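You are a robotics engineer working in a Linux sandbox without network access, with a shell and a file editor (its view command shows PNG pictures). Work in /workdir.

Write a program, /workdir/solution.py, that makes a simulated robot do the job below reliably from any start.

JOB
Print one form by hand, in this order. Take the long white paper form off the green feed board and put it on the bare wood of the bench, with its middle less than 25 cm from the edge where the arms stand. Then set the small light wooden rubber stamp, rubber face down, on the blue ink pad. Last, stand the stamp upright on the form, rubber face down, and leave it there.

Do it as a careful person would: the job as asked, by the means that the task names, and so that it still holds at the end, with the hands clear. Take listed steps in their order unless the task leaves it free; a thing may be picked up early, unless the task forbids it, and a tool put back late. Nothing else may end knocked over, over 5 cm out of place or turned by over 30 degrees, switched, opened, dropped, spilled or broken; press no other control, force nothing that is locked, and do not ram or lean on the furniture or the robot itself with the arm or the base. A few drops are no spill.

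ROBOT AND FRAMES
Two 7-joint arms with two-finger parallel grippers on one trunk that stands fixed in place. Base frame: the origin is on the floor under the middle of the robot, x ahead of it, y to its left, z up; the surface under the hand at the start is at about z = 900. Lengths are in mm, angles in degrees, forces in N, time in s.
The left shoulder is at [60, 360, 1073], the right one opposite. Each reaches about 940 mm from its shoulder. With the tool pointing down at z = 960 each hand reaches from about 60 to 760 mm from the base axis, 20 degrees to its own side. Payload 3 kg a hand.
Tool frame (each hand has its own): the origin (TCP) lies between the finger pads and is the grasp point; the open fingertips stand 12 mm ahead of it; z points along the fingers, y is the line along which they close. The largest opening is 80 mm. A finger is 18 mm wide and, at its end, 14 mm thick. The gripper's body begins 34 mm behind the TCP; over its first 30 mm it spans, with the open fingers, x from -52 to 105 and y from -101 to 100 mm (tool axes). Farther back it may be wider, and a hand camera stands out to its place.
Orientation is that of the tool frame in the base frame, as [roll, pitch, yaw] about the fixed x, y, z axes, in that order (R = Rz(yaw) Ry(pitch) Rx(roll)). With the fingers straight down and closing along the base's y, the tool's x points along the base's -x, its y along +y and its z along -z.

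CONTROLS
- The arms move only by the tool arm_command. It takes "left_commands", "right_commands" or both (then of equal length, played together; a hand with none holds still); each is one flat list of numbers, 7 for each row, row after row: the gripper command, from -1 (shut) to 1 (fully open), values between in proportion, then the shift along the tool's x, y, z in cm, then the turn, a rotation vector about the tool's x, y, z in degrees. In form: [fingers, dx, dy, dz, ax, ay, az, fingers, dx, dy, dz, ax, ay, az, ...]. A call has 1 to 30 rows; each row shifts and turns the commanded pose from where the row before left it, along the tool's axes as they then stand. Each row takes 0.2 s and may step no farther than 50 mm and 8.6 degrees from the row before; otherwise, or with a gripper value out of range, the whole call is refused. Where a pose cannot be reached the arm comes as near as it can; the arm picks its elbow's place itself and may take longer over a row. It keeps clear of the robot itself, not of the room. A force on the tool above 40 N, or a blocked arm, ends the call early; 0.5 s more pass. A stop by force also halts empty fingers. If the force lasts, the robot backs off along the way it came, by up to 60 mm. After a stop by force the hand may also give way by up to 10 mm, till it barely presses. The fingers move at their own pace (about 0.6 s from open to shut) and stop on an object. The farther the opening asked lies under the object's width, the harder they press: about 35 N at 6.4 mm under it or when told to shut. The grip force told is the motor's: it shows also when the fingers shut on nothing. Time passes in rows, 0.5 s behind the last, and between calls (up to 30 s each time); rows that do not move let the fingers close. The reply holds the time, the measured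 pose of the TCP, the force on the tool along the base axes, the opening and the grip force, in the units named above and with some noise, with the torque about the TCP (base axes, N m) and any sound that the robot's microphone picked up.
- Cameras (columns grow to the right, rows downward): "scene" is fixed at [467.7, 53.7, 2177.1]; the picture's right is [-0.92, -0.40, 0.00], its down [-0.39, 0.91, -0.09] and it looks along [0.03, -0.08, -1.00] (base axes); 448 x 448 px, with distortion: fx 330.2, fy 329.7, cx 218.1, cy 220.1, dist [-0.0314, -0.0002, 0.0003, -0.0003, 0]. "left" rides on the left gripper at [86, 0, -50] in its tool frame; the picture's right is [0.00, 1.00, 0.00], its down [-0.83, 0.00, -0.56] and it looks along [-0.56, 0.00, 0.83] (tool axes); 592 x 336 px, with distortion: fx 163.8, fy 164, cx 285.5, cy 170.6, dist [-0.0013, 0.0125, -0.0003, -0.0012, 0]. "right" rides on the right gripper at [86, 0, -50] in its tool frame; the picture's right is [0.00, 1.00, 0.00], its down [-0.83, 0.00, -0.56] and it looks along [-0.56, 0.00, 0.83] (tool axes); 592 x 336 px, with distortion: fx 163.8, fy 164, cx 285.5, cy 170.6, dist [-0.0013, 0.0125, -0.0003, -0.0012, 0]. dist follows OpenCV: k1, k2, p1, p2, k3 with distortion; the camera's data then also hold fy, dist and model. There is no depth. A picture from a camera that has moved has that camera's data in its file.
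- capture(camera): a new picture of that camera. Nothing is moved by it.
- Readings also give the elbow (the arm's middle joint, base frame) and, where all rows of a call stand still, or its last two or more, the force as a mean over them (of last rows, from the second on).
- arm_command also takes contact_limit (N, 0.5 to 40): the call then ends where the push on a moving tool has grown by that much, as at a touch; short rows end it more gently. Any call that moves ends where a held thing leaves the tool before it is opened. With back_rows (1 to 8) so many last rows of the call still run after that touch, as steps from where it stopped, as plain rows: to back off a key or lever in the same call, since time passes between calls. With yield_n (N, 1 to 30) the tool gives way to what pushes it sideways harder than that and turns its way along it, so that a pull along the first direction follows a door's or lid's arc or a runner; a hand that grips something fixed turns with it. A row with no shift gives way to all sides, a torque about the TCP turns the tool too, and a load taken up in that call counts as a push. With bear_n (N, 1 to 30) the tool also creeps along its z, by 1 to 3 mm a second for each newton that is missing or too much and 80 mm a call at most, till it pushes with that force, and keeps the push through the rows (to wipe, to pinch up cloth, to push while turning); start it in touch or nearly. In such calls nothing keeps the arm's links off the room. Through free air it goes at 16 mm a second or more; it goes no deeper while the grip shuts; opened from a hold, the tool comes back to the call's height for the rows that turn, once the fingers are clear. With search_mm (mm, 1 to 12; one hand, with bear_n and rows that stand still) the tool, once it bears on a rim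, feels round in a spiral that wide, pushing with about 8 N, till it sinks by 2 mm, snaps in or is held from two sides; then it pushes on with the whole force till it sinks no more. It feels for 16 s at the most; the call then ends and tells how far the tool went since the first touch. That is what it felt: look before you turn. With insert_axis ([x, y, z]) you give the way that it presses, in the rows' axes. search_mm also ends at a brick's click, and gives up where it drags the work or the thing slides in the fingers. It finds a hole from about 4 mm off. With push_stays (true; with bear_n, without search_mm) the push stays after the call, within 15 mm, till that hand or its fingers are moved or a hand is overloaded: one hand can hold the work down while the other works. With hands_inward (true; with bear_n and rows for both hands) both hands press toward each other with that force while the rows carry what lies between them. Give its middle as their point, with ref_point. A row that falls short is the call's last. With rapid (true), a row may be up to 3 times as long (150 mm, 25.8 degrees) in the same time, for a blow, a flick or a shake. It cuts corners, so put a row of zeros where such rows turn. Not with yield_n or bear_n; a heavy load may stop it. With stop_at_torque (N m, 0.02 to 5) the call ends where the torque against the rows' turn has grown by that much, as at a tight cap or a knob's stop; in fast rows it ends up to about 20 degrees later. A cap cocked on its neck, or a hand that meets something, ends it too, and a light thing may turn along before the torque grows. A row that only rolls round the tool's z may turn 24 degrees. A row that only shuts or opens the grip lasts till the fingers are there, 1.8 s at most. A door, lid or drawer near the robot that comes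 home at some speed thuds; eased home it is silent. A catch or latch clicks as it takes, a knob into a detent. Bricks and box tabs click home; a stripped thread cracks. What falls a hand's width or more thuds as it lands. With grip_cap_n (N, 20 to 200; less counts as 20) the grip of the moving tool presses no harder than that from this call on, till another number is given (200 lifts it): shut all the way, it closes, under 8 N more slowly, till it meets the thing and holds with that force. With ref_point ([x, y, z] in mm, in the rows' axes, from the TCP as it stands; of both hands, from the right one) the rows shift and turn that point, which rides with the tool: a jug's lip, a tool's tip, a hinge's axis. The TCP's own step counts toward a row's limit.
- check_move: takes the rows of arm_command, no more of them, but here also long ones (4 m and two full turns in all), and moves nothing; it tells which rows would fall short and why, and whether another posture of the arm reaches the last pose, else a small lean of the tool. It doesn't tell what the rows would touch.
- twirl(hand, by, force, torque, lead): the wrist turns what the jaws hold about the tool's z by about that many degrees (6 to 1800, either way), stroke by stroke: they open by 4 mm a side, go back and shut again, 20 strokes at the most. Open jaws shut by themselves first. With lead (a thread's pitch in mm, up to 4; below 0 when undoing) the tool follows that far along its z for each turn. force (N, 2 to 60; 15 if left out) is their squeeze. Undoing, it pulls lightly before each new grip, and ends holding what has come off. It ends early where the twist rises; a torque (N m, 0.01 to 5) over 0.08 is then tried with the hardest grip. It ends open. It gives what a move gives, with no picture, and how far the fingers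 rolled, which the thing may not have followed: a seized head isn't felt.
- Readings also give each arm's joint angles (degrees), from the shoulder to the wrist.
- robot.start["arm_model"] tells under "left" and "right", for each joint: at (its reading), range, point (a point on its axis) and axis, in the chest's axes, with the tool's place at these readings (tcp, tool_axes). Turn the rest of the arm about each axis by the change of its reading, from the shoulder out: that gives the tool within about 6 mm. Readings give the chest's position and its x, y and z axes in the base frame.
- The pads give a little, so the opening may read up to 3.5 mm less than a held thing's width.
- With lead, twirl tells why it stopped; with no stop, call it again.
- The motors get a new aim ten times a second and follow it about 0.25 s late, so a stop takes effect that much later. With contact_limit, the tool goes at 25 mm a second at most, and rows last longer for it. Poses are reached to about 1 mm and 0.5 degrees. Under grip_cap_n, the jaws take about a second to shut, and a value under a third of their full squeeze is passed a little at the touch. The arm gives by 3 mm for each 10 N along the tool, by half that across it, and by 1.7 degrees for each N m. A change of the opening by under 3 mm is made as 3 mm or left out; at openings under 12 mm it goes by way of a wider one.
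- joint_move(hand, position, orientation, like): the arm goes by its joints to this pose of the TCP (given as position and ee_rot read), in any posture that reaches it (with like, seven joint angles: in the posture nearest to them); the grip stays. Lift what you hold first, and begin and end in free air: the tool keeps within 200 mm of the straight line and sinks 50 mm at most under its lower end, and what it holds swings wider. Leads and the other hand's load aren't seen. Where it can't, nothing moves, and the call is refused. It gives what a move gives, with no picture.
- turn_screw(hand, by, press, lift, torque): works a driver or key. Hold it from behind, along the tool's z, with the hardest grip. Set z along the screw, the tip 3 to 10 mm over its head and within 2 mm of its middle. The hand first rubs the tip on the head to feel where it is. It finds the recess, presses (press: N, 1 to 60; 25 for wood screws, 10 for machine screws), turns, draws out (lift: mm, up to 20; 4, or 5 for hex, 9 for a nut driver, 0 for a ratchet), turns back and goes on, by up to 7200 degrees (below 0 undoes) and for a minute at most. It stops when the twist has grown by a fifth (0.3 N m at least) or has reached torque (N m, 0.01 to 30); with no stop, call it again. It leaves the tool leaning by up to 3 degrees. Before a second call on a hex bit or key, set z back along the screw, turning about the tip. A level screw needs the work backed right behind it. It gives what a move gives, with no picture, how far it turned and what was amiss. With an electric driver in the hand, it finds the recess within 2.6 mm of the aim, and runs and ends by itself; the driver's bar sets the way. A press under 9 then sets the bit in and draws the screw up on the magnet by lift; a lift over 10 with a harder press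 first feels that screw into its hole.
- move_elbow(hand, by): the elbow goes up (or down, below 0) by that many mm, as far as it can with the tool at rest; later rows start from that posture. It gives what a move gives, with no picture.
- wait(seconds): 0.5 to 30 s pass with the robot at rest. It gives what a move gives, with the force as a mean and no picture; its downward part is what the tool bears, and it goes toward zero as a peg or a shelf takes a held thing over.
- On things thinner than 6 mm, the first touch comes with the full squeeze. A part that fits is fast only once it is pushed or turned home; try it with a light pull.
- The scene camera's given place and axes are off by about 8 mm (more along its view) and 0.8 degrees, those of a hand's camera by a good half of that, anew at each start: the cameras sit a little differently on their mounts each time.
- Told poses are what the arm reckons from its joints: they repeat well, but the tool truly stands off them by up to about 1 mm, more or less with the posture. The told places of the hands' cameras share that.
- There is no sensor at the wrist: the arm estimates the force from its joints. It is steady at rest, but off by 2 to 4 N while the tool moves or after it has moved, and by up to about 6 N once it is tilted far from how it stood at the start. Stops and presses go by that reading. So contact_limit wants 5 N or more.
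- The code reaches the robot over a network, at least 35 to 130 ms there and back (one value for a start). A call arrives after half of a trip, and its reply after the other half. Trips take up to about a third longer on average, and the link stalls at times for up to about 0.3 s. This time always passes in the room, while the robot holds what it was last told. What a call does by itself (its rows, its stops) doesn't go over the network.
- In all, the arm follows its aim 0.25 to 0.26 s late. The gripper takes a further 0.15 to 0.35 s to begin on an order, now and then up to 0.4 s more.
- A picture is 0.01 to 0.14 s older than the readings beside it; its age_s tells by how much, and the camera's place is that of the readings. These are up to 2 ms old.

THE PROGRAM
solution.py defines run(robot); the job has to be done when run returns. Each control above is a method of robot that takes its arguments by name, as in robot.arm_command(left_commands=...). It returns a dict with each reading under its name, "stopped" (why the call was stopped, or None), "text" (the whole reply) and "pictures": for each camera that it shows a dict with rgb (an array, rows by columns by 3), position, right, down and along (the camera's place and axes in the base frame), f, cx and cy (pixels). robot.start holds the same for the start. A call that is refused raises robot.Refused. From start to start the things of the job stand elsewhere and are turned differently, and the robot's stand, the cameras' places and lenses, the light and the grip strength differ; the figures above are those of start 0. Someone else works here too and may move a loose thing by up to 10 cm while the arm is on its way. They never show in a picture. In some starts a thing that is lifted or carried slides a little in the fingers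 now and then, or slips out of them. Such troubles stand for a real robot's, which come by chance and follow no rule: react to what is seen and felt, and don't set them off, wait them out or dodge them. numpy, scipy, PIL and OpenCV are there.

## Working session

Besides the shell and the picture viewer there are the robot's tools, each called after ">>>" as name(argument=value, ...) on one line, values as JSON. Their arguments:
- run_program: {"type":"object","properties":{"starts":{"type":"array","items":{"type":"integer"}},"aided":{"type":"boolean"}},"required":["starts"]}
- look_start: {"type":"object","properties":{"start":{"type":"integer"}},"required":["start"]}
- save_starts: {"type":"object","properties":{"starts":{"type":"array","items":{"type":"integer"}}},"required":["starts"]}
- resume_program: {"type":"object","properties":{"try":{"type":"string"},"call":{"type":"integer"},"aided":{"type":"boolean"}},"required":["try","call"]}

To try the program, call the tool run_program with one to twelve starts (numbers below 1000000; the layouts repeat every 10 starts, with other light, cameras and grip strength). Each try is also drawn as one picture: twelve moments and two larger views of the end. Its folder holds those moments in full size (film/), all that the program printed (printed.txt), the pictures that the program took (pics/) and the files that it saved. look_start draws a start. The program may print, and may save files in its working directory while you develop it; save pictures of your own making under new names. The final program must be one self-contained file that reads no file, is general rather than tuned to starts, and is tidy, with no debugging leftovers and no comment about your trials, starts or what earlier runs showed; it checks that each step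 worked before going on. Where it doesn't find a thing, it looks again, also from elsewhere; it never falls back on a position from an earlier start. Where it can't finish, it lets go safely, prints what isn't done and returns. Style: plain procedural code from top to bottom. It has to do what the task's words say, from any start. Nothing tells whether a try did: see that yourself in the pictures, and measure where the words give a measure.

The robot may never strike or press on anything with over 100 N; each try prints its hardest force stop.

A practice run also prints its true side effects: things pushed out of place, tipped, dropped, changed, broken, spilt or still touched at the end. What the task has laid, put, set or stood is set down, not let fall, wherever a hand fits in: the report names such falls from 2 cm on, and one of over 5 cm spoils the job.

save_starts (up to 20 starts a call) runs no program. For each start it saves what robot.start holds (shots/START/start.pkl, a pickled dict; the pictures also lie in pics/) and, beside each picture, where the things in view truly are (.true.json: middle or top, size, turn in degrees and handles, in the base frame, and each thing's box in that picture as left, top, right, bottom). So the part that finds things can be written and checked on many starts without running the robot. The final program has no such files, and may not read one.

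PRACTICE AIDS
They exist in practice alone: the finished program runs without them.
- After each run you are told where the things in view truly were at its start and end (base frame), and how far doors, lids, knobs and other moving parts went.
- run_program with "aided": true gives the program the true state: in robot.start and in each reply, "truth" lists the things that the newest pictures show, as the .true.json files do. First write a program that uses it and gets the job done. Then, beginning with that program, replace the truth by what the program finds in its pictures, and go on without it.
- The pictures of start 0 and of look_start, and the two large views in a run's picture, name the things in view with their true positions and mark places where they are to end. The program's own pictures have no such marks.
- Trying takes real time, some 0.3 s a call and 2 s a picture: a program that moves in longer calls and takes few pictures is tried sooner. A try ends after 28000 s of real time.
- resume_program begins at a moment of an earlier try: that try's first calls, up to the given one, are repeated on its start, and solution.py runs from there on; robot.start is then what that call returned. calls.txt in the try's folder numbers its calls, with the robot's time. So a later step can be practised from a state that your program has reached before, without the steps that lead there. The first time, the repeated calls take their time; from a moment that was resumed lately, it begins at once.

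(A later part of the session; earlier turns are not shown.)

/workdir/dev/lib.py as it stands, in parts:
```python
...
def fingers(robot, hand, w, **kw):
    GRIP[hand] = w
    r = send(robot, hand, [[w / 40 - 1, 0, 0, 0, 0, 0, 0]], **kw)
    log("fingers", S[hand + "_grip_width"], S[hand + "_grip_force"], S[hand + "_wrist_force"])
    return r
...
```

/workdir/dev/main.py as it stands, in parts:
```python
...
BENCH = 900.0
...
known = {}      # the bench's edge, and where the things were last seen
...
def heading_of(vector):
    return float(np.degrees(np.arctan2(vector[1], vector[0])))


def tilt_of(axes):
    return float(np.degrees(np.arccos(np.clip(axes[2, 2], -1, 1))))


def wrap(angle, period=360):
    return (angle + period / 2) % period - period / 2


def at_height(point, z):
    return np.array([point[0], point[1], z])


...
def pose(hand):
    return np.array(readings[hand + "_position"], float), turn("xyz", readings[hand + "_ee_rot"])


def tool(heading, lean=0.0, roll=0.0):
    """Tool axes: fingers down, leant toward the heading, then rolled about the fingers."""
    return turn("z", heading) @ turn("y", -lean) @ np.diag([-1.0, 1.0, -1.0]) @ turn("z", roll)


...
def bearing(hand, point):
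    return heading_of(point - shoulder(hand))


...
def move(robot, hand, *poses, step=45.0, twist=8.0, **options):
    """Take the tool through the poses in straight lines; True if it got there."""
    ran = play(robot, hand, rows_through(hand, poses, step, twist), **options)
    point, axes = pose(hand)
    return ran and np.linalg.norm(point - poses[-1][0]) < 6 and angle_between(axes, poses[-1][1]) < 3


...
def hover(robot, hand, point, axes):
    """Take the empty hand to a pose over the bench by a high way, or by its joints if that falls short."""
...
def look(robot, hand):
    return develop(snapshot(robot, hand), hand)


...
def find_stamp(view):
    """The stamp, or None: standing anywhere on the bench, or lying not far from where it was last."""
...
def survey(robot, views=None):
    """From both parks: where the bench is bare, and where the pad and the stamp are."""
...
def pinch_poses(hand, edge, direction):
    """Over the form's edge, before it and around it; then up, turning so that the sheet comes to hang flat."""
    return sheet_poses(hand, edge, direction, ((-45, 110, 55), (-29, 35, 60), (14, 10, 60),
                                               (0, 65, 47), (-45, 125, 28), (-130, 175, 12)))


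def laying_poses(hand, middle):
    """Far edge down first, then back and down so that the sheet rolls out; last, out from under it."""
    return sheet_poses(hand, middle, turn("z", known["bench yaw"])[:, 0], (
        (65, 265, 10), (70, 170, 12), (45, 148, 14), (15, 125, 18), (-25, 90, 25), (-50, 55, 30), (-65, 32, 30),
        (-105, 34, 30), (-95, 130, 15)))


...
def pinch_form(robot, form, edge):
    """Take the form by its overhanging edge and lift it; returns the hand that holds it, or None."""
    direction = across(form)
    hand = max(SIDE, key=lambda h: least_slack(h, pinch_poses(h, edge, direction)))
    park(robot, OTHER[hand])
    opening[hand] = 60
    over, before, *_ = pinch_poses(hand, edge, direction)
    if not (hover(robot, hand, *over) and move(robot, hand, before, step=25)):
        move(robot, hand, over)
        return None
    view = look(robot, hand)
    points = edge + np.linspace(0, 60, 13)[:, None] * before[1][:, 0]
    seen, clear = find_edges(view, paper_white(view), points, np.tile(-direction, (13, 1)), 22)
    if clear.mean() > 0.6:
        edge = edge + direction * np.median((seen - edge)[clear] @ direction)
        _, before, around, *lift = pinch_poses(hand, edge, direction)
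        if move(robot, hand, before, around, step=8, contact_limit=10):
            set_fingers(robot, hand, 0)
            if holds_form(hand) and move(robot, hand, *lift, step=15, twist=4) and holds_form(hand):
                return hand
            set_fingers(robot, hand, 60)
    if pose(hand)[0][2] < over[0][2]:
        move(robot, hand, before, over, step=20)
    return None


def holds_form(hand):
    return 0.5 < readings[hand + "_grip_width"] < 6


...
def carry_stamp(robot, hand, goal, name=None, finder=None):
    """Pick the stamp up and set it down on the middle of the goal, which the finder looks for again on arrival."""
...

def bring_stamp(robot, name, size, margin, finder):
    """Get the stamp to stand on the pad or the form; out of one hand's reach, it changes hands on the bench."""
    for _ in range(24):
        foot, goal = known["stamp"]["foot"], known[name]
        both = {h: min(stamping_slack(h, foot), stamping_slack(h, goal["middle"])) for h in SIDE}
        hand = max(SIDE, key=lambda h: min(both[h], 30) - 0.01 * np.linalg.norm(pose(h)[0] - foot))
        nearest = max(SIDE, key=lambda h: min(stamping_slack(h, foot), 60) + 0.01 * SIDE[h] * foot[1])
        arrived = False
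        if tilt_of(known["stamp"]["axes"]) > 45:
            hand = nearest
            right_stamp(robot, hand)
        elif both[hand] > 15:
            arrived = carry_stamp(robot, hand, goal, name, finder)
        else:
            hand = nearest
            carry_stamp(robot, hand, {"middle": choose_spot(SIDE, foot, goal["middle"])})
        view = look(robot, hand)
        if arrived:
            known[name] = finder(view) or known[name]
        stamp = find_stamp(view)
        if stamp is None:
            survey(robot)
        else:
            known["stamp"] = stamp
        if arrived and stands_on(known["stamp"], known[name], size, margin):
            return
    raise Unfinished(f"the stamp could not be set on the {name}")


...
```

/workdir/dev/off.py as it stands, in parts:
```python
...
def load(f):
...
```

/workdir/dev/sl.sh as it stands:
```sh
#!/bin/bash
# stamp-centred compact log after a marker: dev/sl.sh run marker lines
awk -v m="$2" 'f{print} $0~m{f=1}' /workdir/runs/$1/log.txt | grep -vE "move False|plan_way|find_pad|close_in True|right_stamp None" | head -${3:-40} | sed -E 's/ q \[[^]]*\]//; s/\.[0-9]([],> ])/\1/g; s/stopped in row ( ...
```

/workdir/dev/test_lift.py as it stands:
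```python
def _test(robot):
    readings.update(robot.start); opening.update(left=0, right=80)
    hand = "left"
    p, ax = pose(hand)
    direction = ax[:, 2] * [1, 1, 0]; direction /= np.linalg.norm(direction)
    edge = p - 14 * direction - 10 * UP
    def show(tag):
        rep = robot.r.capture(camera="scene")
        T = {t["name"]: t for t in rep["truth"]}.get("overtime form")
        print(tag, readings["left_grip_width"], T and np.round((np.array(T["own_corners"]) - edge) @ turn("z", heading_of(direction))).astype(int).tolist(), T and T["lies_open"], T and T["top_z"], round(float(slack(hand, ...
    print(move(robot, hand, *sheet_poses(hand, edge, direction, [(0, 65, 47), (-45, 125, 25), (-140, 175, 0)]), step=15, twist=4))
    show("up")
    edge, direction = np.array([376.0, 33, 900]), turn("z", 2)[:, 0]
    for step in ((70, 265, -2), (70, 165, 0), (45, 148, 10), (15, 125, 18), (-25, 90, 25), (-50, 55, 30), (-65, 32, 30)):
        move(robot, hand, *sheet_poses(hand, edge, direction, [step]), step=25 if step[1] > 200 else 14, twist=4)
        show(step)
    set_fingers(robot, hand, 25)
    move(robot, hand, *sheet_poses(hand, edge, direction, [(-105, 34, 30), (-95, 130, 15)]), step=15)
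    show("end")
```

```bash
cd /workdir && python dev/ev.py 010 150; dev/sl.sh 010_start3078 "form_in_place" 32
```

```text
245 (322) 91:stands_on-F 97:pick_stamp-N 105:pick_stamp-N 105:carry_stamp-F 118:pick_stamp-N 126:pick_stamp-N 126:carry_stamp-F 139:pick_stamp-N 147:pick_stamp-
3001 (102) 
3012 (103) 
3023 (106) 
3034 (101) 58:SLIP 60:carry_stamp-F
3045 (105) 
3056 (83) 
3067 (102) 
3078 (115) 54:SLIP 56:carry_stamp-F 89:SLIP 91:carry_stamp-F
3089 (86) 
3090 (108) 
3101 (98) 54:SLIP 56:carry_stamp-F
38 [270,-380,1300] w 79 |40 <S [538,258,939] 56 0> |42 <S [538,258,939] 56 0> | fs[538,257,900] [yaw56 tilt0] 0.87}| fs[536,258,900] [yaw55 tilt0] 0.86}| choose_spot [415,-215,900]|43 [537,257,1071] w 65 |45 <S [538,258,939] 56 0> | fs[539,256,900] [yaw55 tilt0] 0.96}|46 [539,257,1015] w 65 |48 <S [538,258,939] 56 0> | fs[538,257,900] [yaw56 tilt0] 0.96}|49 [538,256,957] w 65 |51 <S [538,258,939] 56 0> |52 [538,256,958] w 29 | pick_stamp ([0,-0,58],[yaw112 tilt180])|53 [538,257,987] w 29 |54 [501,169,990] w 0 STOP6 the held thing left the tool; the commanded pose is now the |55 [501,168,990] w 66 |56 [501,170,1046] w 66 | carry_stamp False|58 <S [507,179,939] 46 0> | fs[507,178,900] [yaw46 tilt0] 0.96}|59 [270,379,1300] w 79 |60 [507,179,1071] w 65 |62 <S [507,179,939] 46 0> | fs[507,178,900] [yaw46 tilt0] 0.93}|63 [507,179,1016] w 65 |65 <S [507,179,939] 46 0> | fs[507,178,900] [yaw45 tilt0] 0.93}|66 [507,178,958] w 65 |68 <S [507,179,939] 46 0> |
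```

```bash
cd /workdir/dev && python - <<'E'
s=open('main.py').read()
def rep(a,b):
    global s
    assert s.count(a)==1,(s.count(a),a)
    s=s.replace(a,b)
rep('''    """Over the form's edge, before it and around it; then up, turning so that the sheet comes to hang flat."""''',
    '''    """Over the form's edge, before it and around it; then up, till the sheet hangs flat from upright fingers."""''')
rep('(-45, 125, 28), (-130, 175, 12)))','(-45, 125, 25), (-160, 175, 0)))')
rep('(65, 265, 10), (70, 170, 12), (45, 148, 14),','(70, 265, -2), (70, 165, 0), (45, 148, 10),')
rep('''            if holds_form(hand) and move(robot, hand, *lift, step=15, twist=4) and holds_form(hand):
                return hand
''','''            if holds_form(hand):
                move(robot, hand, *lift, step=15, twist=4)
            if holds_form(hand):
                return hand
''')
rep('''def bring_stamp(robot, name, size, margin, finder):
    """Get the stamp to stand on the pad or the form; out of one hand's reach, it changes hands on the bench."""
    for _ in range(24):
''','''def find_stamp_again(robot, hand, view):
    """Find the stamp in this view, else from higher up and another side, else by a new survey."""
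    stamp = find_stamp(view)
    if stamp is None:
        above = at_height(known["stamp"]["foot"], BENCH + 210)
        hover(robot, hand, above, tool(heading_of(-pose(hand)[1][:, 0]) - np.copysign(50, bearing(hand, above))))
        stamp = find_stamp(look(robot, hand))
    if stamp is None:
        survey(robot)
    else:
        known["stamp"] = stamp


def bring_stamp(robot, name, size, margin, finder):
    """Get the stamp to stand on the pad or the form; out of one hand's reach, it changes hands on the bench."""
    arrived = False
    for _ in range(24):
''')
rep('''        arrived = False
        if tilt_of(known["stamp"]["axes"]) > 45:''','''        if tilt_of(known["stamp"]["axes"]) > 45:''')
rep('''        else:
            hand = nearest
            carry_stamp(robot, hand, {"middle"''','''        else:
            hand, arrived = nearest, False
            carry_stamp(robot, hand, {"middle"''')
rep('''        stamp = find_stamp(view)
        if stamp is None:
            survey(robot)
        else:
            known["stamp"] = stamp
        if arrived and''','''        find_stamp_again(robot, hand, view)
        if arrived and''')
open('main.py','w').write(s)
E
python - <<'E'
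import pickle,glob,numpy as np,collections
L=collections.defaultdict(list)
for run in sorted(glob.glob('/workdir/runs/00[6789]*')+glob.glob('/workdir/runs/010*')):
    first={}
    for f in sorted(glob.glob(run+'/c0[012]*.pkl')):
        for n,T in pickle.load(open(f,'rb'))['truth'].items():
            if n in('rubber stamp','stamp pad','overtime form'): first.setdefault(n,tuple(int(v) for v in T.get('centre',T.get('top'))[:2]))
    L[run[-1]].append(tuple(first.get(n) for n in('rubber stamp','stamp pad','overtime form')))
for k in sorted(L): print(k,len(L[k]),set(L[k]))
E
```

```text
0 3 {((513, 415), (373, -588), (867, -87))}
1 3 {((626, 235), (381, -346), (858, -215))}
2 2 {((561, 426), (337, -511), (838, -139))}
3 4 {((613, 293), (450, -531), (895, -103))}
4 3 {((524, 203), (374, -403), (876, -39)), ((524, 203), (375, -403), (876, -39))}
5 4 {((602, 260), (463, -403), (908, -125))}
6 4 {((515, 161), (419, -529), (829, -195))}
7 4 {((618, 345), (469, -336), (873, -202))}
8 2 {((538, 258), (324, -573), (806, -197))}
9 3 {((591, 438), (356, -299), (859, 10)), ((591, 438), (356, -299), (859, 9))}
```

```bash
cd /workdir/dev && python - <<'E'
s=open('main.py').read()
a='''        above = at_height(known["stamp"]["foot"], BENCH + 210)
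        hover(robot, hand, above, tool(heading_of(-pose(hand)[1][:, 0]) - np.copysign(50, bearing(hand, above))))
'''
b='''        above, heading = at_height(known["stamp"]["foot"], BENCH + 210), heading_of(-pose(hand)[1][:, 0])
        hover(robot, hand, above, tool(heading + np.copysign(50, wrap(bearing(hand, above) - heading))))
'''
assert s.count(a)==1
open('main.py','w').write(s.replace(a,b))
E
cp main.py main_v3.py; cd ..; cat dev/main.py dev/harness.py > solution.py
```

```text
(no output)
```

>>> run_program(starts=[245,4100,4211,4322,4433,4544,4655,4766,4877,4988,4099], aided=true)

```text
start 245: the program ran to its end; ended at 164 s after 105 calls; force stops 0; side effects: none; picture: runs/013_start245/film.png
truly, at the start (base frame, mm): overtime form middle [908.0, -125.0, 985.0], its own corners [[916.0, 88.0, 964.0], [755.0, -277.0, 986.0], [902.0, -341.0, 987.0], [1060.0, 27.0, 986.0]], 100% lying open; front bench strip top [388.0, -79.0, 900.0], turned -85.0 degrees; rubber stamp middle [602.0, 260.0, 939.0], turned -171.0 degrees; stamp pad top [463.0, -403.0, 914.0], turned 59.0 degrees; rag middle [731.0, 193.0, 913.0], its own corners [[733.0, 210.0, 901.0], [732.0, 111.0, 900.0], [718.0, 221.0, 922.0], [750.0, 304.0, 900.0]], 26% lying open; rag middle [704.0, 80.0, 919.0], its own corners [[717.0, 88.0, 900.0], [800.0, 46.0, 920.0], [761.0, 92.0, 958.0], [592.0, 116.0, 900.0]], 26% lying open; ink pad middle [432.0, -385.0, 908.0], turned 59.0 degrees; rag middle [638.0, -58.0, 918.0], its own corners [[641.0, -55.0, 900.0], [677.0, -4.0, 914.0], [643.0, -11.0, 918.0], [534.0, -75.0, 903.0]], 20% lying open; plastic spacer middle [805.0, 43.0, 903.0], turned -52.0 degrees; numbering head middle [785.0, -11.0, 912.0], turned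 -97.0 degrees; brass plug middle [819.0, -1.0, 903.0], turned -65.0 degrees; tape roll middle [873.0, 46.0, 909.0], turned -85.0 degrees; small spanner middle [853.0, -7.0, 905.0], turned -75.0 degrees; lead spacer middle [853.0, -7.0, 902.0], turned -35.0 degrees
truly, at the end (base frame, mm): overtime form middle [382.0, 99.0, 900.0], its own corners [[284.0, 291.0, 900.0], [320.0, -107.0, 900.0], [480.0, -92.0, 900.0], [443.0, 306.0, 900.0]], 100% lying open; front bench strip top [388.0, -79.0, 900.0], turned -85.0 degrees; rubber stamp middle [382.0, 101.0, 939.0], turned 100.0 degrees; stamp pad top [463.0, -403.0, 914.0], turned 59.0 degrees; ink pad middle [432.0, -385.0, 908.0], turned 59.0 degrees
truly, parts that move: numbering head plunger slides from 0 (shut) to 2 (open) mm: -0 at the start, -0 to -0 on the way, -0 at the end; feed board turns from 0 (shut) to 35 (open) degrees: -0 at the start, -0 to -0 on the way, -0 at the end
The form lies on the bench with the inked stamp standing on it.

start 4100: the program ran to its end; ended at 165 s after 105 calls; force stops 0; side effects: none; picture: runs/013_start4100/film.png
truly, at the start (base frame, mm): overtime form middle [867.0, -87.0, 985.0], its own corners [[873.0, 126.0, 964.0], [715.0, -240.0, 986.0], [862.0, -302.0, 987.0], [1018.0, 66.0, 986.0]], 100% lying open; front bench strip top [347.0, -44.0, 900.0], turned -85.0 degrees; rubber stamp middle [513.0, 415.0, 939.0], turned -110.0 degrees; stamp pad top [373.0, -588.0, 914.0], turned 5.0 degrees; rag middle [662.0, 116.0, 919.0], its own corners [[674.0, 125.0, 900.0], [758.0, 84.0, 920.0], [719.0, 129.0, 958.0], [549.0, 152.0, 900.0]], 26% lying open; rag middle [688.0, 230.0, 913.0], its own corners [[690.0, 247.0,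 901.0], [689.0, 148.0, 900.0], [675.0, 258.0, 922.0], [706.0, 341.0, 900.0]], 26% lying open; rag middle [596.0, -21.0, 918.0], its own corners [[600.0, -19.0, 900.0], [635.0, 33.0, 914.0], [601.0, 26.0, 918.0], [493.0, -39.0, 903.0]], 20% lying open; numbering head middle [743.0, 26.0, 912.0], turned -97.0 degrees; plastic spacer middle [763.0, 81.0, 903.0], turned -51.0 degrees; brass plug middle [777.0, 37.0, 903.0], turned -65.0 degrees; tape roll middle [831.0, 84.0, 909.0], turned -85.0 degrees; small spanner middle [811.0, 31.0, 905.0], turned -75.0 degrees; lead spacer middle [811.0, 31.0, 902.0], turned -35.0 degrees; packing board middle [736.0, -61.0, 902.0], its own corners [[686.0, -19.0, 900.0], [687.0, -104.0, 900.0], [787.0, -103.0, 900.0], [786.0, -18.0, 900.0]], 100% lying open; bottle cap middle [868.0, 93.0, 907.0], turned -85.0 degrees; bottle cap middle [871.0, 59.0, 909.0], turned -85.0 degrees
truly, at the end (base frame, mm): overtime form middle [349.0, 35.0, 900.0], its own corners [[251.0, 226.0, 900.0], [289.0, -172.0, 900.0], [448.0, -157.0, 900.0], [410.0, 241.0, 900.0]], 100% lying open; front bench strip top [347.0, -44.0, 900.0], turned -85.0 degrees; rubber stamp middle [347.0, 32.0, 939.0], turned -81.0 degrees; stamp pad top [373.0, -588.0, 914.0], turned 5.0 degrees; ink pad middle [370.0, -552.0, 908.0], turned 5.0 degrees
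truly, parts that move: feed board turns from 0 (shut) to 35 (open) degrees: -0 at the start, -0 to -0 on the way, -0 at the end; numbering head plunger slides from 0 (shut) to 2 (open) mm: -0 at the start, -0 to -0 on the way, -0 at the end
The form lies on the bench with the inked stamp standing on it.

start 4211: the program ran to its end; ended at 158 s after 102 calls; force stops 0; side effects: none; picture: runs/013_start4211/film.png
truly, at the start (base frame, mm): overtime form middle [858.0, -215.0, 985.0], its own corners [[901.0, -5.0, 964.0], [683.0, -340.0, 986.0], [818.0, -426.0, 987.0], [1033.0, -89.0, 986.0]], 100% lying open; front bench strip top [353.0, -85.0, 900.0], turned -94.0 degrees; rubber stamp middle [626.0, 235.0, 939.0], turned -152.0 degrees; stamp pad top [381.0, -346.0, 914.0], turned 102.0 degrees; rag middle [691.0, 21.0, 919.0], its own corners [[705.0, 27.0, 900.0], [780.0, -28.0, 920.0], [749.0, 24.0, 958.0], [586.0, 75.0, 900.0]], 26% lying open; rag middle [603.0, -104.0, 918.0], its own corners [[607.0, -102.0, 900.0], [651.0, -57.0, 914.0], [616.0, -59.0, 918.0], [498.0, -104.0, 903.0]], 20% lying open; rag middle [736.0, 128.0, 913.0], its own corners [[741.0, 145.0, 901.0], [723.0, 47.0, 900.0], [728.0, 158.0, 922.0], [772.0, 235.0, 900.0]], 26% lying open; ink pad middle [346.0, -354.0, 908.0], turned 102.0 degrees; numbering head middle [756.0, -82.0, 912.0], turned -106.0 degrees; plastic spacer middle [784.0, -32.0, 903.0], turned -61.0 degrees; bolt middle [809.0, -45.0, 906.0], turned -94.0 degrees; brass plug middle [791.0, -77.0, 903.0], turned -74.0 degrees
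truly, at the end (base frame, mm): overtime form middle [374.0, 104.0, 900.0], its own corners [[311.0, 310.0, 900.0], [278.0, -89.0, 900.0], [438.0, -102.0, 900.0], [470.0, 297.0, 900.0]], 100% lying open; front bench strip top [353.0, -85.0, 900.0], turned -94.0 degrees; rubber stamp middle [373.0, 104.0, 939.0], turned 90.0 degrees; stamp pad top [381.0, -346.0, 914.0], turned 102.0 degrees; ink pad middle [346.0, -354.0, 908.0], turned 102.0 degrees
truly, parts that move: numbering head plunger slides from 0 (shut) to 2 (open) mm: -0 at the start, -0 to -0 on the way, -0 at the end; feed board turns from 0 (shut) to 35 (open) degrees: -0 at the start, -0 to -0 on the way, -0 at the end
The form lies on the bench with the inked stamp standing on it.

start 4322: the program ran to its end; ended at 186 s after 121 calls; force stops 0; side effects: none; picture: runs/013_start4322/film.png
truly, at the start (base frame, mm): overtime form middle [838.0, -139.0, 985.0], its own corners [[858.0, 73.0, 964.0], [677.0, -282.0, 986.0], [820.0, -354.0, 987.0], [999.0, 4.0, 986.0]], 100% lying open; front bench strip top [322.0, -63.0, 900.0], turned -88.0 degrees; rubber stamp middle [561.0, 426.0, 939.0], turned 136.0 degrees; stamp pad top [337.0, -511.0, 914.0], turned 94.0 degrees; rag middle [647.0, 77.0, 919.0], its own corners [[660.0, 85.0, 900.0], [740.0, 39.0, 920.0], [704.0, 86.0, 958.0], [536.0, 120.0, 900.0]], 26% lying open; rag middle [572.0, -56.0, 918.0], its own corners [[576.0, -54.0, 900.0], [615.0, -4.0, 914.0], [580.0, -10.0, 918.0], [468.0, -67.0, 903.0]], 20% lying open; feed board middle [865.0, -265.0, 975.0], turned to -0.0 degrees (shut 0.0, open 35.0); rag middle [680.0, 188.0, 913.0], its own corners [[683.0, 206.0, 901.0], [676.0, 107.0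, 900.0], [669.0, 217.0, 922.0], [705.0, 299.0, 900.0]], 26% lying open; packing board middle [710.0, -105.0, 902.0], its own corners [[662.0, -59.0, 900.0], [657.0, -144.0, 900.0], [757.0, -150.0, 900.0], [762.0, -65.0, 900.0]], 100% lying open; numbering head middle [722.0, -18.0, 912.0], turned -100.0 degrees; plastic spacer middle [745.0, 35.0, 903.0], turned -55.0 degrees
truly, at the end (base frame, mm): overtime form middle [324.0, 99.0, 900.0], its own corners [[240.0, 298.0, 900.0], [247.0, -102.0, 900.0], [407.0, -99.0, 900.0], [400.0, 301.0, 900.0]], 100% lying open; front bench strip top [322.0, -63.0, 900.0], turned -88.0 degrees; rubber stamp middle [323.0, 99.0, 939.0], turned 92.0 degrees; stamp pad top [337.0, -511.0, 914.0], turned 94.0 degrees; ink pad middle [301.0, -514.0, 908.0], turned 94.0 degrees
truly, parts that move: feed board turns from 0 (shut) to 35 (open) degrees: -0 at the start, -0 to -0 on the way, -0 at the end; numbering head plunger slides from 0 (shut) to 2 (open) mm: -0 at the start, -0 to -0 on the way, -0 at the end
The form lies on the bench with the inked stamp standing on it.

start 4433: the program ran to its end; ended at 168 s after 103 calls; force stops 0; side effects: none; picture: runs/013_start4433/film.png
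truly, at the start (base frame, mm): overtime form middle [895.0, -103.0, 985.0], its own corners [[915.0, 110.0, 964.0], [734.0, -246.0, 986.0], [877.0, -317.0, 987.0], [1055.0, 41.0, 986.0]], 100% lying open; front bench strip top [379.0, -28.0, 900.0], turned -88.0 degrees; rubber stamp middle [613.0, 293.0, 939.0], turned 93.0 degrees; stamp pad top [450.0, -531.0, 914.0], turned 2.0 degrees; ink pad middle [449.0, -495.0, 908.0], turned 2.0 degrees; rag middle [629.0, -20.0, 918.0], its own corners [[633.0, -18.0, 900.0], [671.0, 32.0, 914.0], [637.0, 26.0, 918.0], [525.0, -32.0, 903.0]], 20% lying open; rag middle [703.0, 113.0, 919.0], its own corners [[716.0, 121.0, 900.0], [797.0, 75.0, 920.0], [761.0, 123.0, 958.0], [593.0, 156.0, 900.0]], 26% lying open
truly, at the end (base frame, mm): overtime form middle [387.0, 35.0, 900.0], its own corners [[303.0, 233.0, 900.0], [311.0, -167.0, 900.0], [471.0, -164.0, 900.0], [463.0, 236.0, 900.0]], 100% lying open; front bench strip top [379.0, -28.0, 900.0], turned -88.0 degrees; rubber stamp middle [386.0, 33.0, 939.0], turned 95.0 degrees; stamp pad top [450.0, -531.0, 914.0], turned 2.0 degrees
truly, parts that move: feed board turns from 0 (shut) to 35 (open) degrees: -0 at the start, -0 to -0 on the way, -0 at the end; numbering head plunger slides from 0 (shut) to 2 (open) mm: -0 at the start, -0 to -0 on the way, -0 at the end; press switch turns from 0 (shut) to 90 (open) degrees: 0 at the start, 0 to 0 on the way, 0 at the end
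The form lies on the bench with the inked stamp standing on it.

start 4544: the program ran to its end; ended at 157 s after 101 calls; force stops 0; side effects: none; picture: runs/013_start4544/film.png
truly, at the start (base frame, mm): overtime form middle [876.0, -39.0, 985.0], its own corners [[904.0, 173.0, 964.0], [709.0, -175.0, 986.0], [849.0, -252.0, 987.0], [1042.0, 98.0, 986.0]], 100% lying open; front bench strip top [363.0, 58.0, 900.0], turned -91.0 degrees; rubber stamp middle [524.0, 203.0, 939.0], turned 45.0 degrees; stamp pad top [375.0, -403.0, 914.0], turned 105.0 degrees; rag middle [693.0, 185.0, 919.0], its own corners [[707.0, 192.0, 900.0], [785.0, 143.0, 920.0], [751.0, 192.0, 958.0], [585.0, 232.0, 900.0]], 26% lying open; rag middle [731.0, 295.0, 913.0], its own corners [[735.0, 312.0, 901.0], [724.0, 214.0, 900.0], [721.0, 324.0, 922.0], [761.0, 404.0, 900.0]], 26% lying open; rag middle [613.0, 55.0, 918.0], its own corners [[617.0, 57.0, 900.0], [658.0, 105.0, 914.0], [623.0, 101.0, 918.0], [509.0, 48.0, 903.0]], 20% lying open; plastic spacer middle [790.0, 139.0, 903.0], turned -57.0 degrees; numbering head middle [765.0, 87.0, 912.0], turned -103.0 degrees; ink pad middle [340.0, -413.0, 908.0], turned 105.0 degrees
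truly, at the end (base frame, mm): overtime form middle [368.0, 17.0, 900.0], its own corners [[294.0, 220.0, 900.0], [282.0, -180.0, 900.0], [442.0, -185.0, 900.0], [454.0, 215.0, 900.0]], 100% lying open; front bench strip top [363.0, 58.0, 900.0], turned -91.0 degrees; rubber stamp middle [365.0, 19.0, 939.0], turned -93.0 degrees; stamp pad top [375.0, -403.0, 914.0], turned 105.0 degrees; ink pad middle [340.0, -413.0, 908.0], turned 105.0 degrees
truly, parts that move: feed board turns from 0 (shut) to 35 (open) degrees: -0 at the start, -0 to -0 on the way, -0 at the end; numbering head plunger slides from 0 (shut) to 2 (open) mm: -0 at the start, -0 to -0 on the way, -0 at the end
The form lies on the bench with the inked stamp standing on it.

start 4655: the program ran to its end; ended at 166 s after 105 calls; force stops 0; side effects: none; picture: runs/013_start4655/film.png
truly, at the start (base frame, mm): overtime form middle [908.0, -125.0, 985.0], its own corners [[916.0, 88.0, 964.0], [755.0, -277.0, 986.0], [902.0, -341.0, 987.0], [1060.0, 27.0, 986.0]], 100% lying open; front bench strip top [388.0, -79.0, 900.0], turned -85.0 degrees; rubber stamp middle [602.0, 260.0, 939.0], turned -171.0 degrees; stamp pad top [463.0, -403.0, 914.0], turned 59.0 degrees; rag middle [704.0, 80.0, 919.0], its own corners [[717.0, 88.0, 900.0], [800.0, 46.0, 920.0], [761.0, 92.0, 958.0], [592.0, 116.0, 900.0]], 26% lying open; rag middle [731.0, 193.0, 913.0], its own corners [[733.0, 210.0, 901.0], [732.0, 111.0, 900.0], [718.0, 221.0, 922.0], [750.0, 304.0, 900.0]], 26% lying open; rag middle [638.0, -58.0, 918.0], its own corners [[641.0, -55.0, 900.0], [677.0, -4.0, 914.0], [643.0, -11.0, 918.0], [534.0, -75.0, 903.0]], 20% lying open; ink pad middle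 [432.0, -385.0, 908.0], turned 59.0 degrees; numbering head middle [785.0, -11.0, 912.0], turned -97.0 degrees; plastic spacer middle [805.0, 43.0, 903.0], turned -52.0 degrees; tape roll middle [873.0, 46.0, 909.0], turned -85.0 degrees; packing board middle [778.0, -98.0, 902.0], its own corners [[728.0, -56.0, 900.0], [728.0, -141.0, 900.0], [828.0, -141.0, 900.0], [828.0, -56.0, 900.0]], 100% lying open
truly, at the end (base frame, mm): overtime form middle [380.0, 100.0, 900.0], its own corners [[283.0, 292.0, 900.0], [318.0, -106.0, 900.0], [477.0, -92.0, 900.0], [443.0, 306.0, 900.0]], 100% lying open; front bench strip top [388.0, -79.0, 900.0], turned -85.0 degrees; rubber stamp middle [379.0, 103.0, 939.0], turned 101.0 degrees; stamp pad top [463.0, -403.0, 914.0], turned 59.0 degrees; ink pad middle [432.0, -385.0, 908.0], turned 59.0 degrees
truly, parts that move: feed board turns from 0 (shut) to 35 (open) degrees: -0 at the start, -0 to -0 on the way, -0 at the end; numbering head plunger slides from 0 (shut) to 2 (open) mm: -0 at the start, -0 to -0 on the way, -0 at the end
The form lies on the bench with the inked stamp standing on it.

start 4766: the program ran to its end; ended at 134 s after 83 calls; force stops 0; side effects: none; picture: runs/013_start4766/film.png
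truly, at the start (base frame, mm): overtime form middle [829.0, -195.0, 985.0], its own corners [[852.0, 17.0, 964.0], [665.0, -335.0, 986.0], [807.0, -409.0, 987.0], [992.0, -55.0, 986.0]], 100% lying open; front bench strip top [314.0, -110.0, 900.0], turned -89.0 degrees; rubber stamp middle [515.0, 161.0, 939.0], turned 118.0 degrees; stamp pad top [419.0, -529.0, 914.0], turned 139.0 degrees; rag middle [641.0, 25.0, 919.0], its own corners [[654.0, 32.0, 900.0], [734.0, -16.0, 920.0], [699.0, 33.0, 958.0], [531.0, 69.0, 900.0]], 26% lying open; rag middle [676.0, 135.0, 913.0], its own corners [[680.0, 153.0, 901.0], [671.0, 54.0, 900.0], [665.0, 165.0, 922.0], [703.0, 245.0, 900.0]], 26% lying open; ink pad middle [396.0, -556.0, 908.0], turned 139.0 degrees; rag middle [564.0, -107.0, 918.0], its own corners [[568.0, -105.0, 900.0], [608.0, -56.0, 914.0], [573.0, -61.0, 918.0], [460.0, -117.0, 903.0]], 20% lying open; plastic spacer middle [739.0, -19.0, 903.0], turned -56.0 degrees; numbering head middle [715.0, -72.0, 912.0], turned -101.0 degrees; brass plug middle [749.0, -64.0, 903.0], turned -69.0 degrees; tape roll middle [807.0, -21.0, 909.0], turned -89.0 degrees; packing board middle [701.0, -158.0, 902.0], its own corners [[654.0, -112.0, 900.0], [648.0, -197.0, 900.0], [748.0, -204.0, 900.0], [754.0, -120.0, 900.0]], 100% lying open; small spanner middle [783.0, -73.0, 905.0], turned -79.0 degrees; lead spacer middle [783.0, -73.0, 902.0], turned -39.0 degrees; bottle cap middle [845.0, -15.0, 907.0], turned -89.0 degrees
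truly, at the end (base frame, mm): overtime form middle [326.0, 102.0, 900.0], its own corners [[245.0, 301.0, 900.0], [247.0, -99.0, 900.0], [407.0, -98.0, 900.0], [405.0, 302.0, 900.0]], 100% lying open; front bench strip top [314.0, -110.0, 900.0], turned -89.0 degrees; rubber stamp middle [325.0, 101.0, 939.0], turned 92.0 degrees; stamp pad top [419.0, -529.0, 914.0], turned 139.0 degrees; ink pad middle [396.0, -556.0, 908.0], turned 139.0 degrees
truly, parts that move: feed board turns from 0 (shut) to 35 (open) degrees: -0 at the start, -0 to -0 on the way, -0 at the end; numbering head plunger slides from 0 (shut) to 2 (open) mm: -0 at the start, -0 to -0 on the way, -0 at the end; press switch turns from 0 (shut) to 90 (open) degrees: 0 at the start, 0 to 0 on the way, 0 at the end
The form lies on the bench with the inked stamp standing on it.

start 4877: the program ran to its end; ended at 156 s after 102 calls; force stops 0; side effects: none; picture: runs/013_start4877/film.png
truly, at the start (base frame, mm): overtime form middle [873.0, -202.0, 985.0], its own corners [[917.0, 7.0, 964.0], [697.0, -326.0, 986.0], [831.0, -413.0, 987.0], [1049.0, -78.0, 986.0]], 100% lying open; front bench strip top [369.0, -68.0, 900.0], turned -95.0 degrees; rubber stamp middle [618.0, 345.0, 939.0], turned -40.0 degrees; stamp pad top [469.0, -336.0, 914.0], turned 14.0 degrees; rag middle [707.0, 35.0, 919.0], its own corners [[721.0, 41.0, 900.0], [796.0, -14.0, 920.0], [766.0, 37.0, 958.0], [603.0, 89.0, 900.0]], 26% lying open; ink pad middle [460.0, -301.0, 908.0], turned 14.0 degrees; rag middle [618.0, -89.0, 918.0], its own corners [[622.0, -88.0, 900.0], [667.0, -43.0, 914.0], [631.0, -44.0, 918.0], [514.0, -89.0, 903.0]], 20% lying open; rag middle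 [753.0, 142.0, 913.0], its own corners [[758.0, 159.0, 901.0], [740.0, 61.0, 900.0], [745.0, 172.0, 922.0], [790.0, 248.0, 900.0]], 26% lying open; numbering head middle [772.0, -68.0, 912.0], turned -107.0 degrees; plastic spacer middle [800.0, -18.0, 903.0], turned -61.0 degrees; packing board middle [750.0, -153.0, 902.0], its own corners [[707.0, -103.0, 900.0], [693.0, -186.0, 900.0], [792.0, -203.0, 900.0], [806.0, -120.0, 900.0]], 100% lying open
truly, at the end (base frame, mm): overtime form middle [392.0, 101.0, 900.0], its own corners [[328.0, 307.0, 900.0], [297.0, -92.0, 900.0], [456.0, -105.0, 900.0], [488.0, 294.0, 900.0]], 100% lying open; front bench strip top [369.0, -68.0, 900.0], turned -95.0 degrees; rubber stamp middle [392.0, 99.0, 939.0], turned -91.0 degrees; stamp pad top [469.0, -336.0, 914.0], turned 14.0 degrees; ink pad middle [460.0, -301.0, 908.0], turned 14.0 degrees
truly, parts that move: feed board turns from 0 (shut) to 35 (open) degrees: -0 at the start, -0 to -0 on the way, -0 at the end; numbering head plunger slides from 0 (shut) to 2 (open) mm: -0 at the start, -0 to -0 on the way, -0 at the end
The form lies on the bench with the inked stamp standing on it.

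start 4988: the program ran to its end; ended at 167 s after 103 calls; force stops 0; side effects: none; picture: runs/013_start4988/film.png
truly, at the start (base frame, mm): overtime form middle [806.0, -197.0, 985.0], its own corners [[830.0, 15.0, 964.0], [642.0, -337.0, 986.0], [784.0, -411.0, 987.0], [970.0, -57.0, 986.0]], 100% lying open; front bench strip top [292.0, -111.0, 900.0], turned -89.0 degrees; rubber stamp middle [538.0, 258.0, 939.0], turned 56.0 degrees; stamp pad top [324.0, -573.0, 914.0], turned 123.0 degrees; rag middle [542.0, -109.0, 918.0], its own corners [[546.0, -107.0, 900.0], [585.0, -58.0, 914.0], [551.0, -63.0, 918.0], [437.0, -118.0, 903.0]], 20% lying open; rag middle [619.0, 23.0, 919.0], its own corners [[632.0, 31.0, 900.0], [712.0, -17.0, 920.0], [677.0, 31.0, 958.0], [509.0, 68.0, 900.0]], 26% lying open; ink pad middle [293.0, -592.0, 908.0], turned 123.0 degrees; feed board middle [831.0, -324.0, 975.0], turned to -0.0 degrees (shut 0.0, open 35.0); wash dish middle [638.0, -733.0, 919.0], turned -89.0 degrees; rag middle [654.0, 134.0, 913.0], its own corners [[658.0, 151.0, 901.0], [648.0, 52.0, 900.0], [644.0, 163.0, 922.0], [681.0, 243.0, 900.0]], 26% lying open; numbering head plunger middle [706.0, -76.0, 920.0], slid to -0.0 (shut 0.0, open 2.0); numbering head middle [693.0, -74.0, 912.0], turned -101.0 degrees; plastic spacer middle [716.0, -21.0, 903.0], turned -56.0 degrees; packing board middle [678.0, -160.0, 902.0], its own corners [[632.0, -114.0, 900.0], [625.0, -199.0, 900.0], [725.0, -206.0, 900.0], [731.0, -122.0, 900.0]], 100% lying open; press switch middle [824.0, -706.0, 978.0], turned to 0.0 degrees (shut 0.0, open 90.0)
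truly, at the end (base frame, mm): overtime form middle [297.0, 104.0, 900.0], its own corners [[218.0, 304.0, 900.0], [216.0, -96.0, 900.0], [376.0, -97.0, 900.0], [378.0, 303.0, 900.0]], 100% lying open; front bench strip top [292.0, -111.0, 900.0], turned -89.0 degrees; rubber stamp middle [299.0, 103.0, 939.0], turned 90.0 degrees; stamp pad top [324.0, -573.0, 914.0], turned 123.0 degrees; ink pad middle [293.0, -592.0, 908.0], turned 123.0 degrees
truly, parts that move: feed board turns from 0 (shut) to 35 (open) degrees: -0 at the start, -0 to -0 on the way, -0 at the end; numbering head plunger slides from 0 (shut) to 2 (open) mm: -0 at the start, -0 to -0 on the way, -0 at the end; press switch turns from 0 (shut) to 90 (open) degrees: 0 at the start, 0 to 0 on the way, 0 at the end
The form lies on the bench with the inked stamp standing on it.

start 4099: the program ran to its end; ended at 137 s after 86 calls; force stops 0; side effects: none; picture: runs/013_start4099/film.png
truly, at the start (base frame, mm): overtime form middle [859.0, 9.0, 985.0], its own corners [[894.0, 220.0, 964.0], [689.0, -122.0, 986.0], [827.0, -203.0, 987.0], [1030.0, 141.0, 986.0]], 100% lying open; front bench strip top [350.0, 120.0, 900.0], turned -92.0 degrees; rubber stamp middle [591.0, 438.0, 939.0], turned -47.0 degrees; stamp pad top [356.0, -299.0, 914.0], turned -93.0 degrees; feed board middle [878.0, -118.0, 975.0], turned to -0.0 degrees (shut 0.0, open 35.0); rag middle [683.0, 238.0, 919.0], its own corners [[697.0, 245.0, 900.0], [774.0, 193.0, 920.0], [742.0, 243.0, 958.0], [576.0, 288.0, 900.0]], 26% lying open; rag middle [600.0, 111.0, 918.0], its own corners [[604.0, 112.0, 900.0], [646.0, 159.0, 914.0], [611.0, 156.0, 918.0], [495.0, 106.0, 903.0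]], 20% lying open; rag middle [724.0, 347.0, 913.0], its own corners [[729.0, 364.0, 901.0], [714.0, 266.0, 900.0], [715.0, 377.0, 922.0], [757.0, 455.0, 900.0]], 26% lying open; packing board middle [734.0, 53.0, 902.0], its own corners [[690.0, 101.0, 900.0], [679.0, 17.0, 900.0], [778.0, 4.0, 900.0], [789.0, 88.0, 900.0]], 100% lying open; numbering head middle [752.0, 138.0, 912.0], turned -104.0 degrees; plastic spacer middle [779.0, 189.0, 903.0], turned -59.0 degrees; ink pad middle [392.0, -301.0, 908.0], turned -93.0 degrees; brass plug middle [787.0, 144.0, 903.0], turned -72.0 degrees
truly, at the end (base frame, mm): overtime form middle [353.0, 10.0, 900.0], its own corners [[280.0, 213.0, 900.0], [265.0, -187.0, 900.0], [425.0, -192.0, 900.0], [440.0, 207.0, 900.0]], 100% lying open; front bench strip top [350.0, 120.0, 900.0], turned -92.0 degrees; rubber stamp middle [352.0, 12.0, 939.0], turned -94.0 degrees; stamp pad top [356.0, -299.0, 914.0], turned -93.0 degrees; ink pad middle [392.0, -301.0, 908.0], turned -93.0 degrees
truly, parts that move: feed board turns from 0 (shut) to 35 (open) degrees: -0 at the start, -0 to -0 on the way, -0 at the end; numbering head plunger slides from 0 (shut) to 2 (open) mm: -0 at the start, -0 to -0 on the way, -0 at the end
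The form lies on the bench with the inked stamp standing on it.
```

```bash
cd /workdir; python dev/ev.py 013 160; grep -E "sound|thud" runs/013*/log.txt | cut -c1-200 | head; python - <<'E'
import pickle,glob,numpy as np
for run in sorted(glob.glob('/workdir/runs/013*')):
    on=[]; hang=None
    for f in sorted(glob.glob(run+'/c[0-9]*.pkl')):
        d=pickle.load(open(f,'rb')); T=d['truth']
        if 'overtime form' in T and T['overtime form']['centre'][2]>1000: hang=[int(c[2]) for c in T['overtime form']['own_corners']]
        if 'rubber stamp' in T and 'stamp pad' in T:
            c=np.array(T['rubber stamp']['centre']); p=np.array(T['stamp pad']['top'])
            if np.linalg.norm((c-p)[:2])<30 and c[2]<955: on.append(((c-p).tolist(),(T['rubber stamp']['yaw']-T['stamp pad']['yaw']+90)%180-90,T['rubber stamp']['tilt']))
    print(run[-5:],hang,on[:1])
E
```

```text
245 (105) 
4099 (86) 
4100 (105) 58:SLIP 59:SLIP 60:lower_stamp-F 62:carry_stamp-F
4211 (102) 
4322 (121) 95:SLIP 97:carry_stamp-F
4433 (103) 
4544 (101) 58:SLIP 60:carry_stamp-F
4655 (105) 
4766 (83) 
4877 (102) 
4988 (103) 
rt245 [1162, 1161, 1001, 1002] [([0.0, 0.0, 39.0], -1.0, 0)]
t4099 [1156, 1160, 1001, 997] [([1.0, 2.0, 39.0], -3.0, 0)]
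t4100 [1153, 1155, 996, 995] [([-2.0, 1.0, 39.0], 0.0, 0)]
t4211 [1155, 1162, 1003, 997] [([-1.0, 1.0, 39.0], -2.0, 0)]
t4322 [1155, 1159, 1000, 996] [([-1.0, 1.0, 39.0], 2.0, 0)]
t4433 [1151, 1154, 996, 992] [([-2.0, 1.0, 39.0], 0.0, 0)]
t4544 [1153, 1160, 1001, 995] [([-3.0, 1.0, 39.0], -3.0, 0)]
t4655 [1155, 1156, 998, 996] [([-1.0, 1.0, 39.0], 0.0, 0)]
t4766 [1159, 1165, 1005, 1000] [([-1.0, 1.0, 39.0], 1.0, 0)]
t4877 [1154, 1156, 998, 996] [([-6.0, 1.0, 39.0], 0.0, 0)]
t4988 [1159, 1160, 1001, 1000] [([-1.0, 1.0, 39.0], 1.0, 0)]
```

View /workdir/runs/013_start4433/film.png

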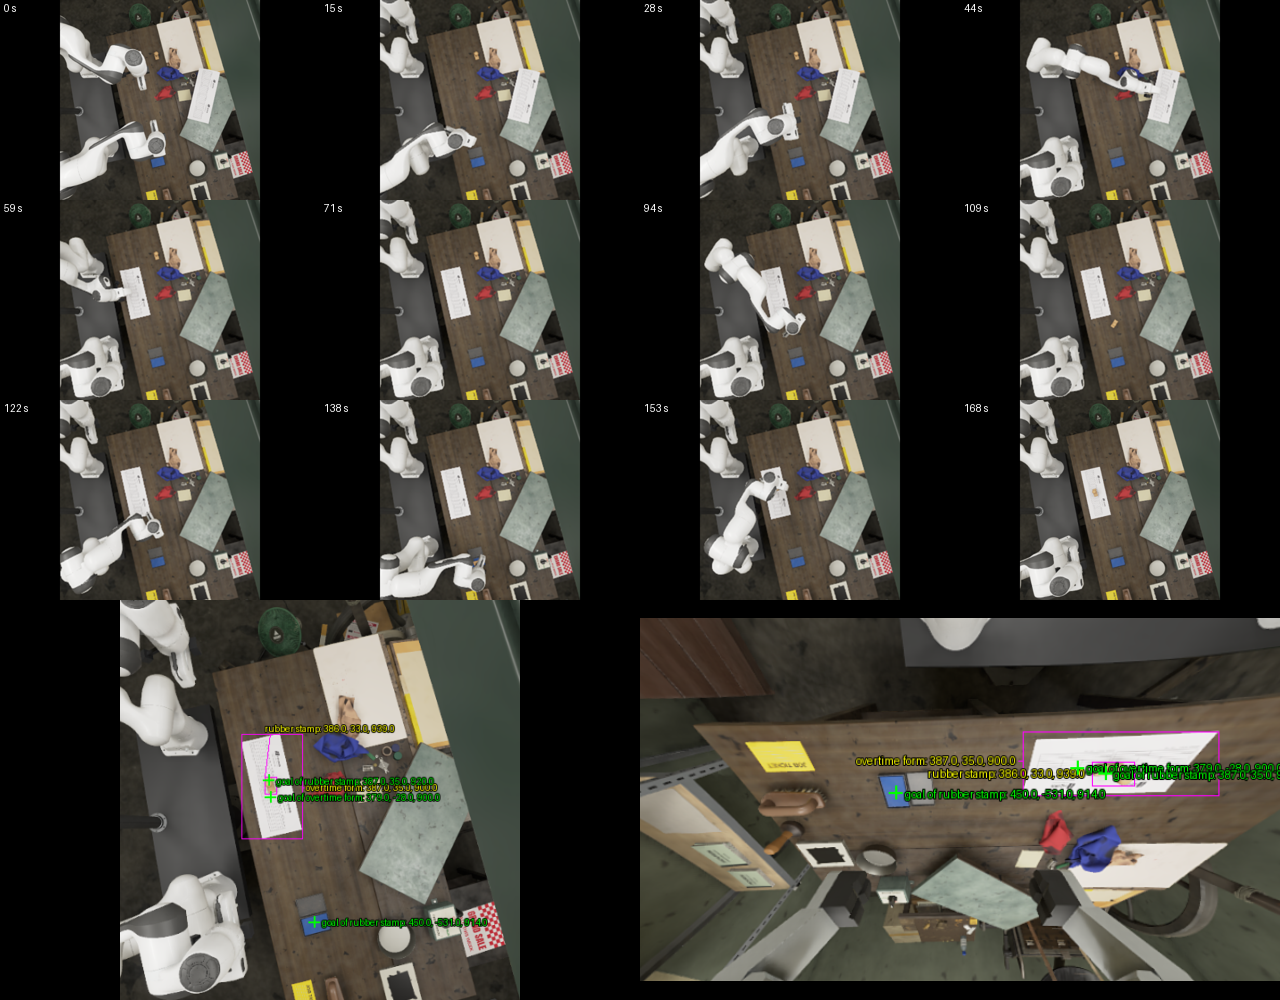

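```bash
cd /workdir && grep -n -A22 "^55 " runs/013_start4100/log.txt | sed -E 's/ q \[[^]]*\]//; s/< form[^>]*>//; s/<p pad[^>]*>//' | cut -c1-190
```

```text
61:55 capture left  <stamp [513.0, 415.0, 939.0] -110.0 0> 
62-56 arm_c left t 88.0 [516.1, 415.4, 958.3] w 29.7 
63-    pick_stamp ([0.7, -0.0, 58.3], [yaw119 tilt180])
64-    plan_way ([515.5, 414.8, 930.0], [467.7, 87.4, 930.0], [420.0, -240.0, 930.0])
65-57 arm_c left t 89.2 [515.8, 414.6, 988.1] w 29.7 
66-58 arm_c left t 96.1 [426.2, -199.9, 986.9] w 20.1 stopped in row 30 (left hand): the held thing left the tool; the commanded pose is now the
67-    move False
68-    choose_spot [440.0, -235.0, 900.0]
69-    plan_way ([425.8, -198.9, 930.0], [432.9, -217.0, 930.0], [440.0, -235.0, 930.0])
70-59 arm_c left t 97.1 [426.0, -200.4, 990.7] w 0.0 stopped in row 1 (left hand): the held thing left the tool; the commanded pose is now the 
71-    move False
72-60 arm_c left t 98.0 [440.1, -235.4, 990.9] w 0.0 
73-    lower_stamp False
74-61 arm_c left t 99.6 [440.6, -235.3, 990.3] w 66.0 
75-62 arm_c left t 100.7 [440.3, -235.6, 1048.6] w 66.0 
76-    carry_stamp False
77-64 capture left  <stamp [429.0, -204.0, 939.0] -172.0 0> 
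78-    find_stamp {foot=[429.8, -204.8, 900.0] axes=[yaw8 tilt0] match=0.95 visible=1.00 rank=1.22}
79-65 arm_c left t 106.3 [268.3, 379.0, 1300.3] w 80.1 
80-66 arm_c right t 109.0 [429.2, -204.2, 1070.9] w 66.0 
81-68 capture right  <stamp [429.0, -204.0, 939.0] -172.0 0> 
82-    find_stamp {foot=[430.5, -204.3, 900.0] axes=[yaw6 tilt0] match=0.95 visible=1.00 rank=1.22}
83-69 arm_c right t 111.3 [430.0, -204.6, 1015.5] w 66.0 
```

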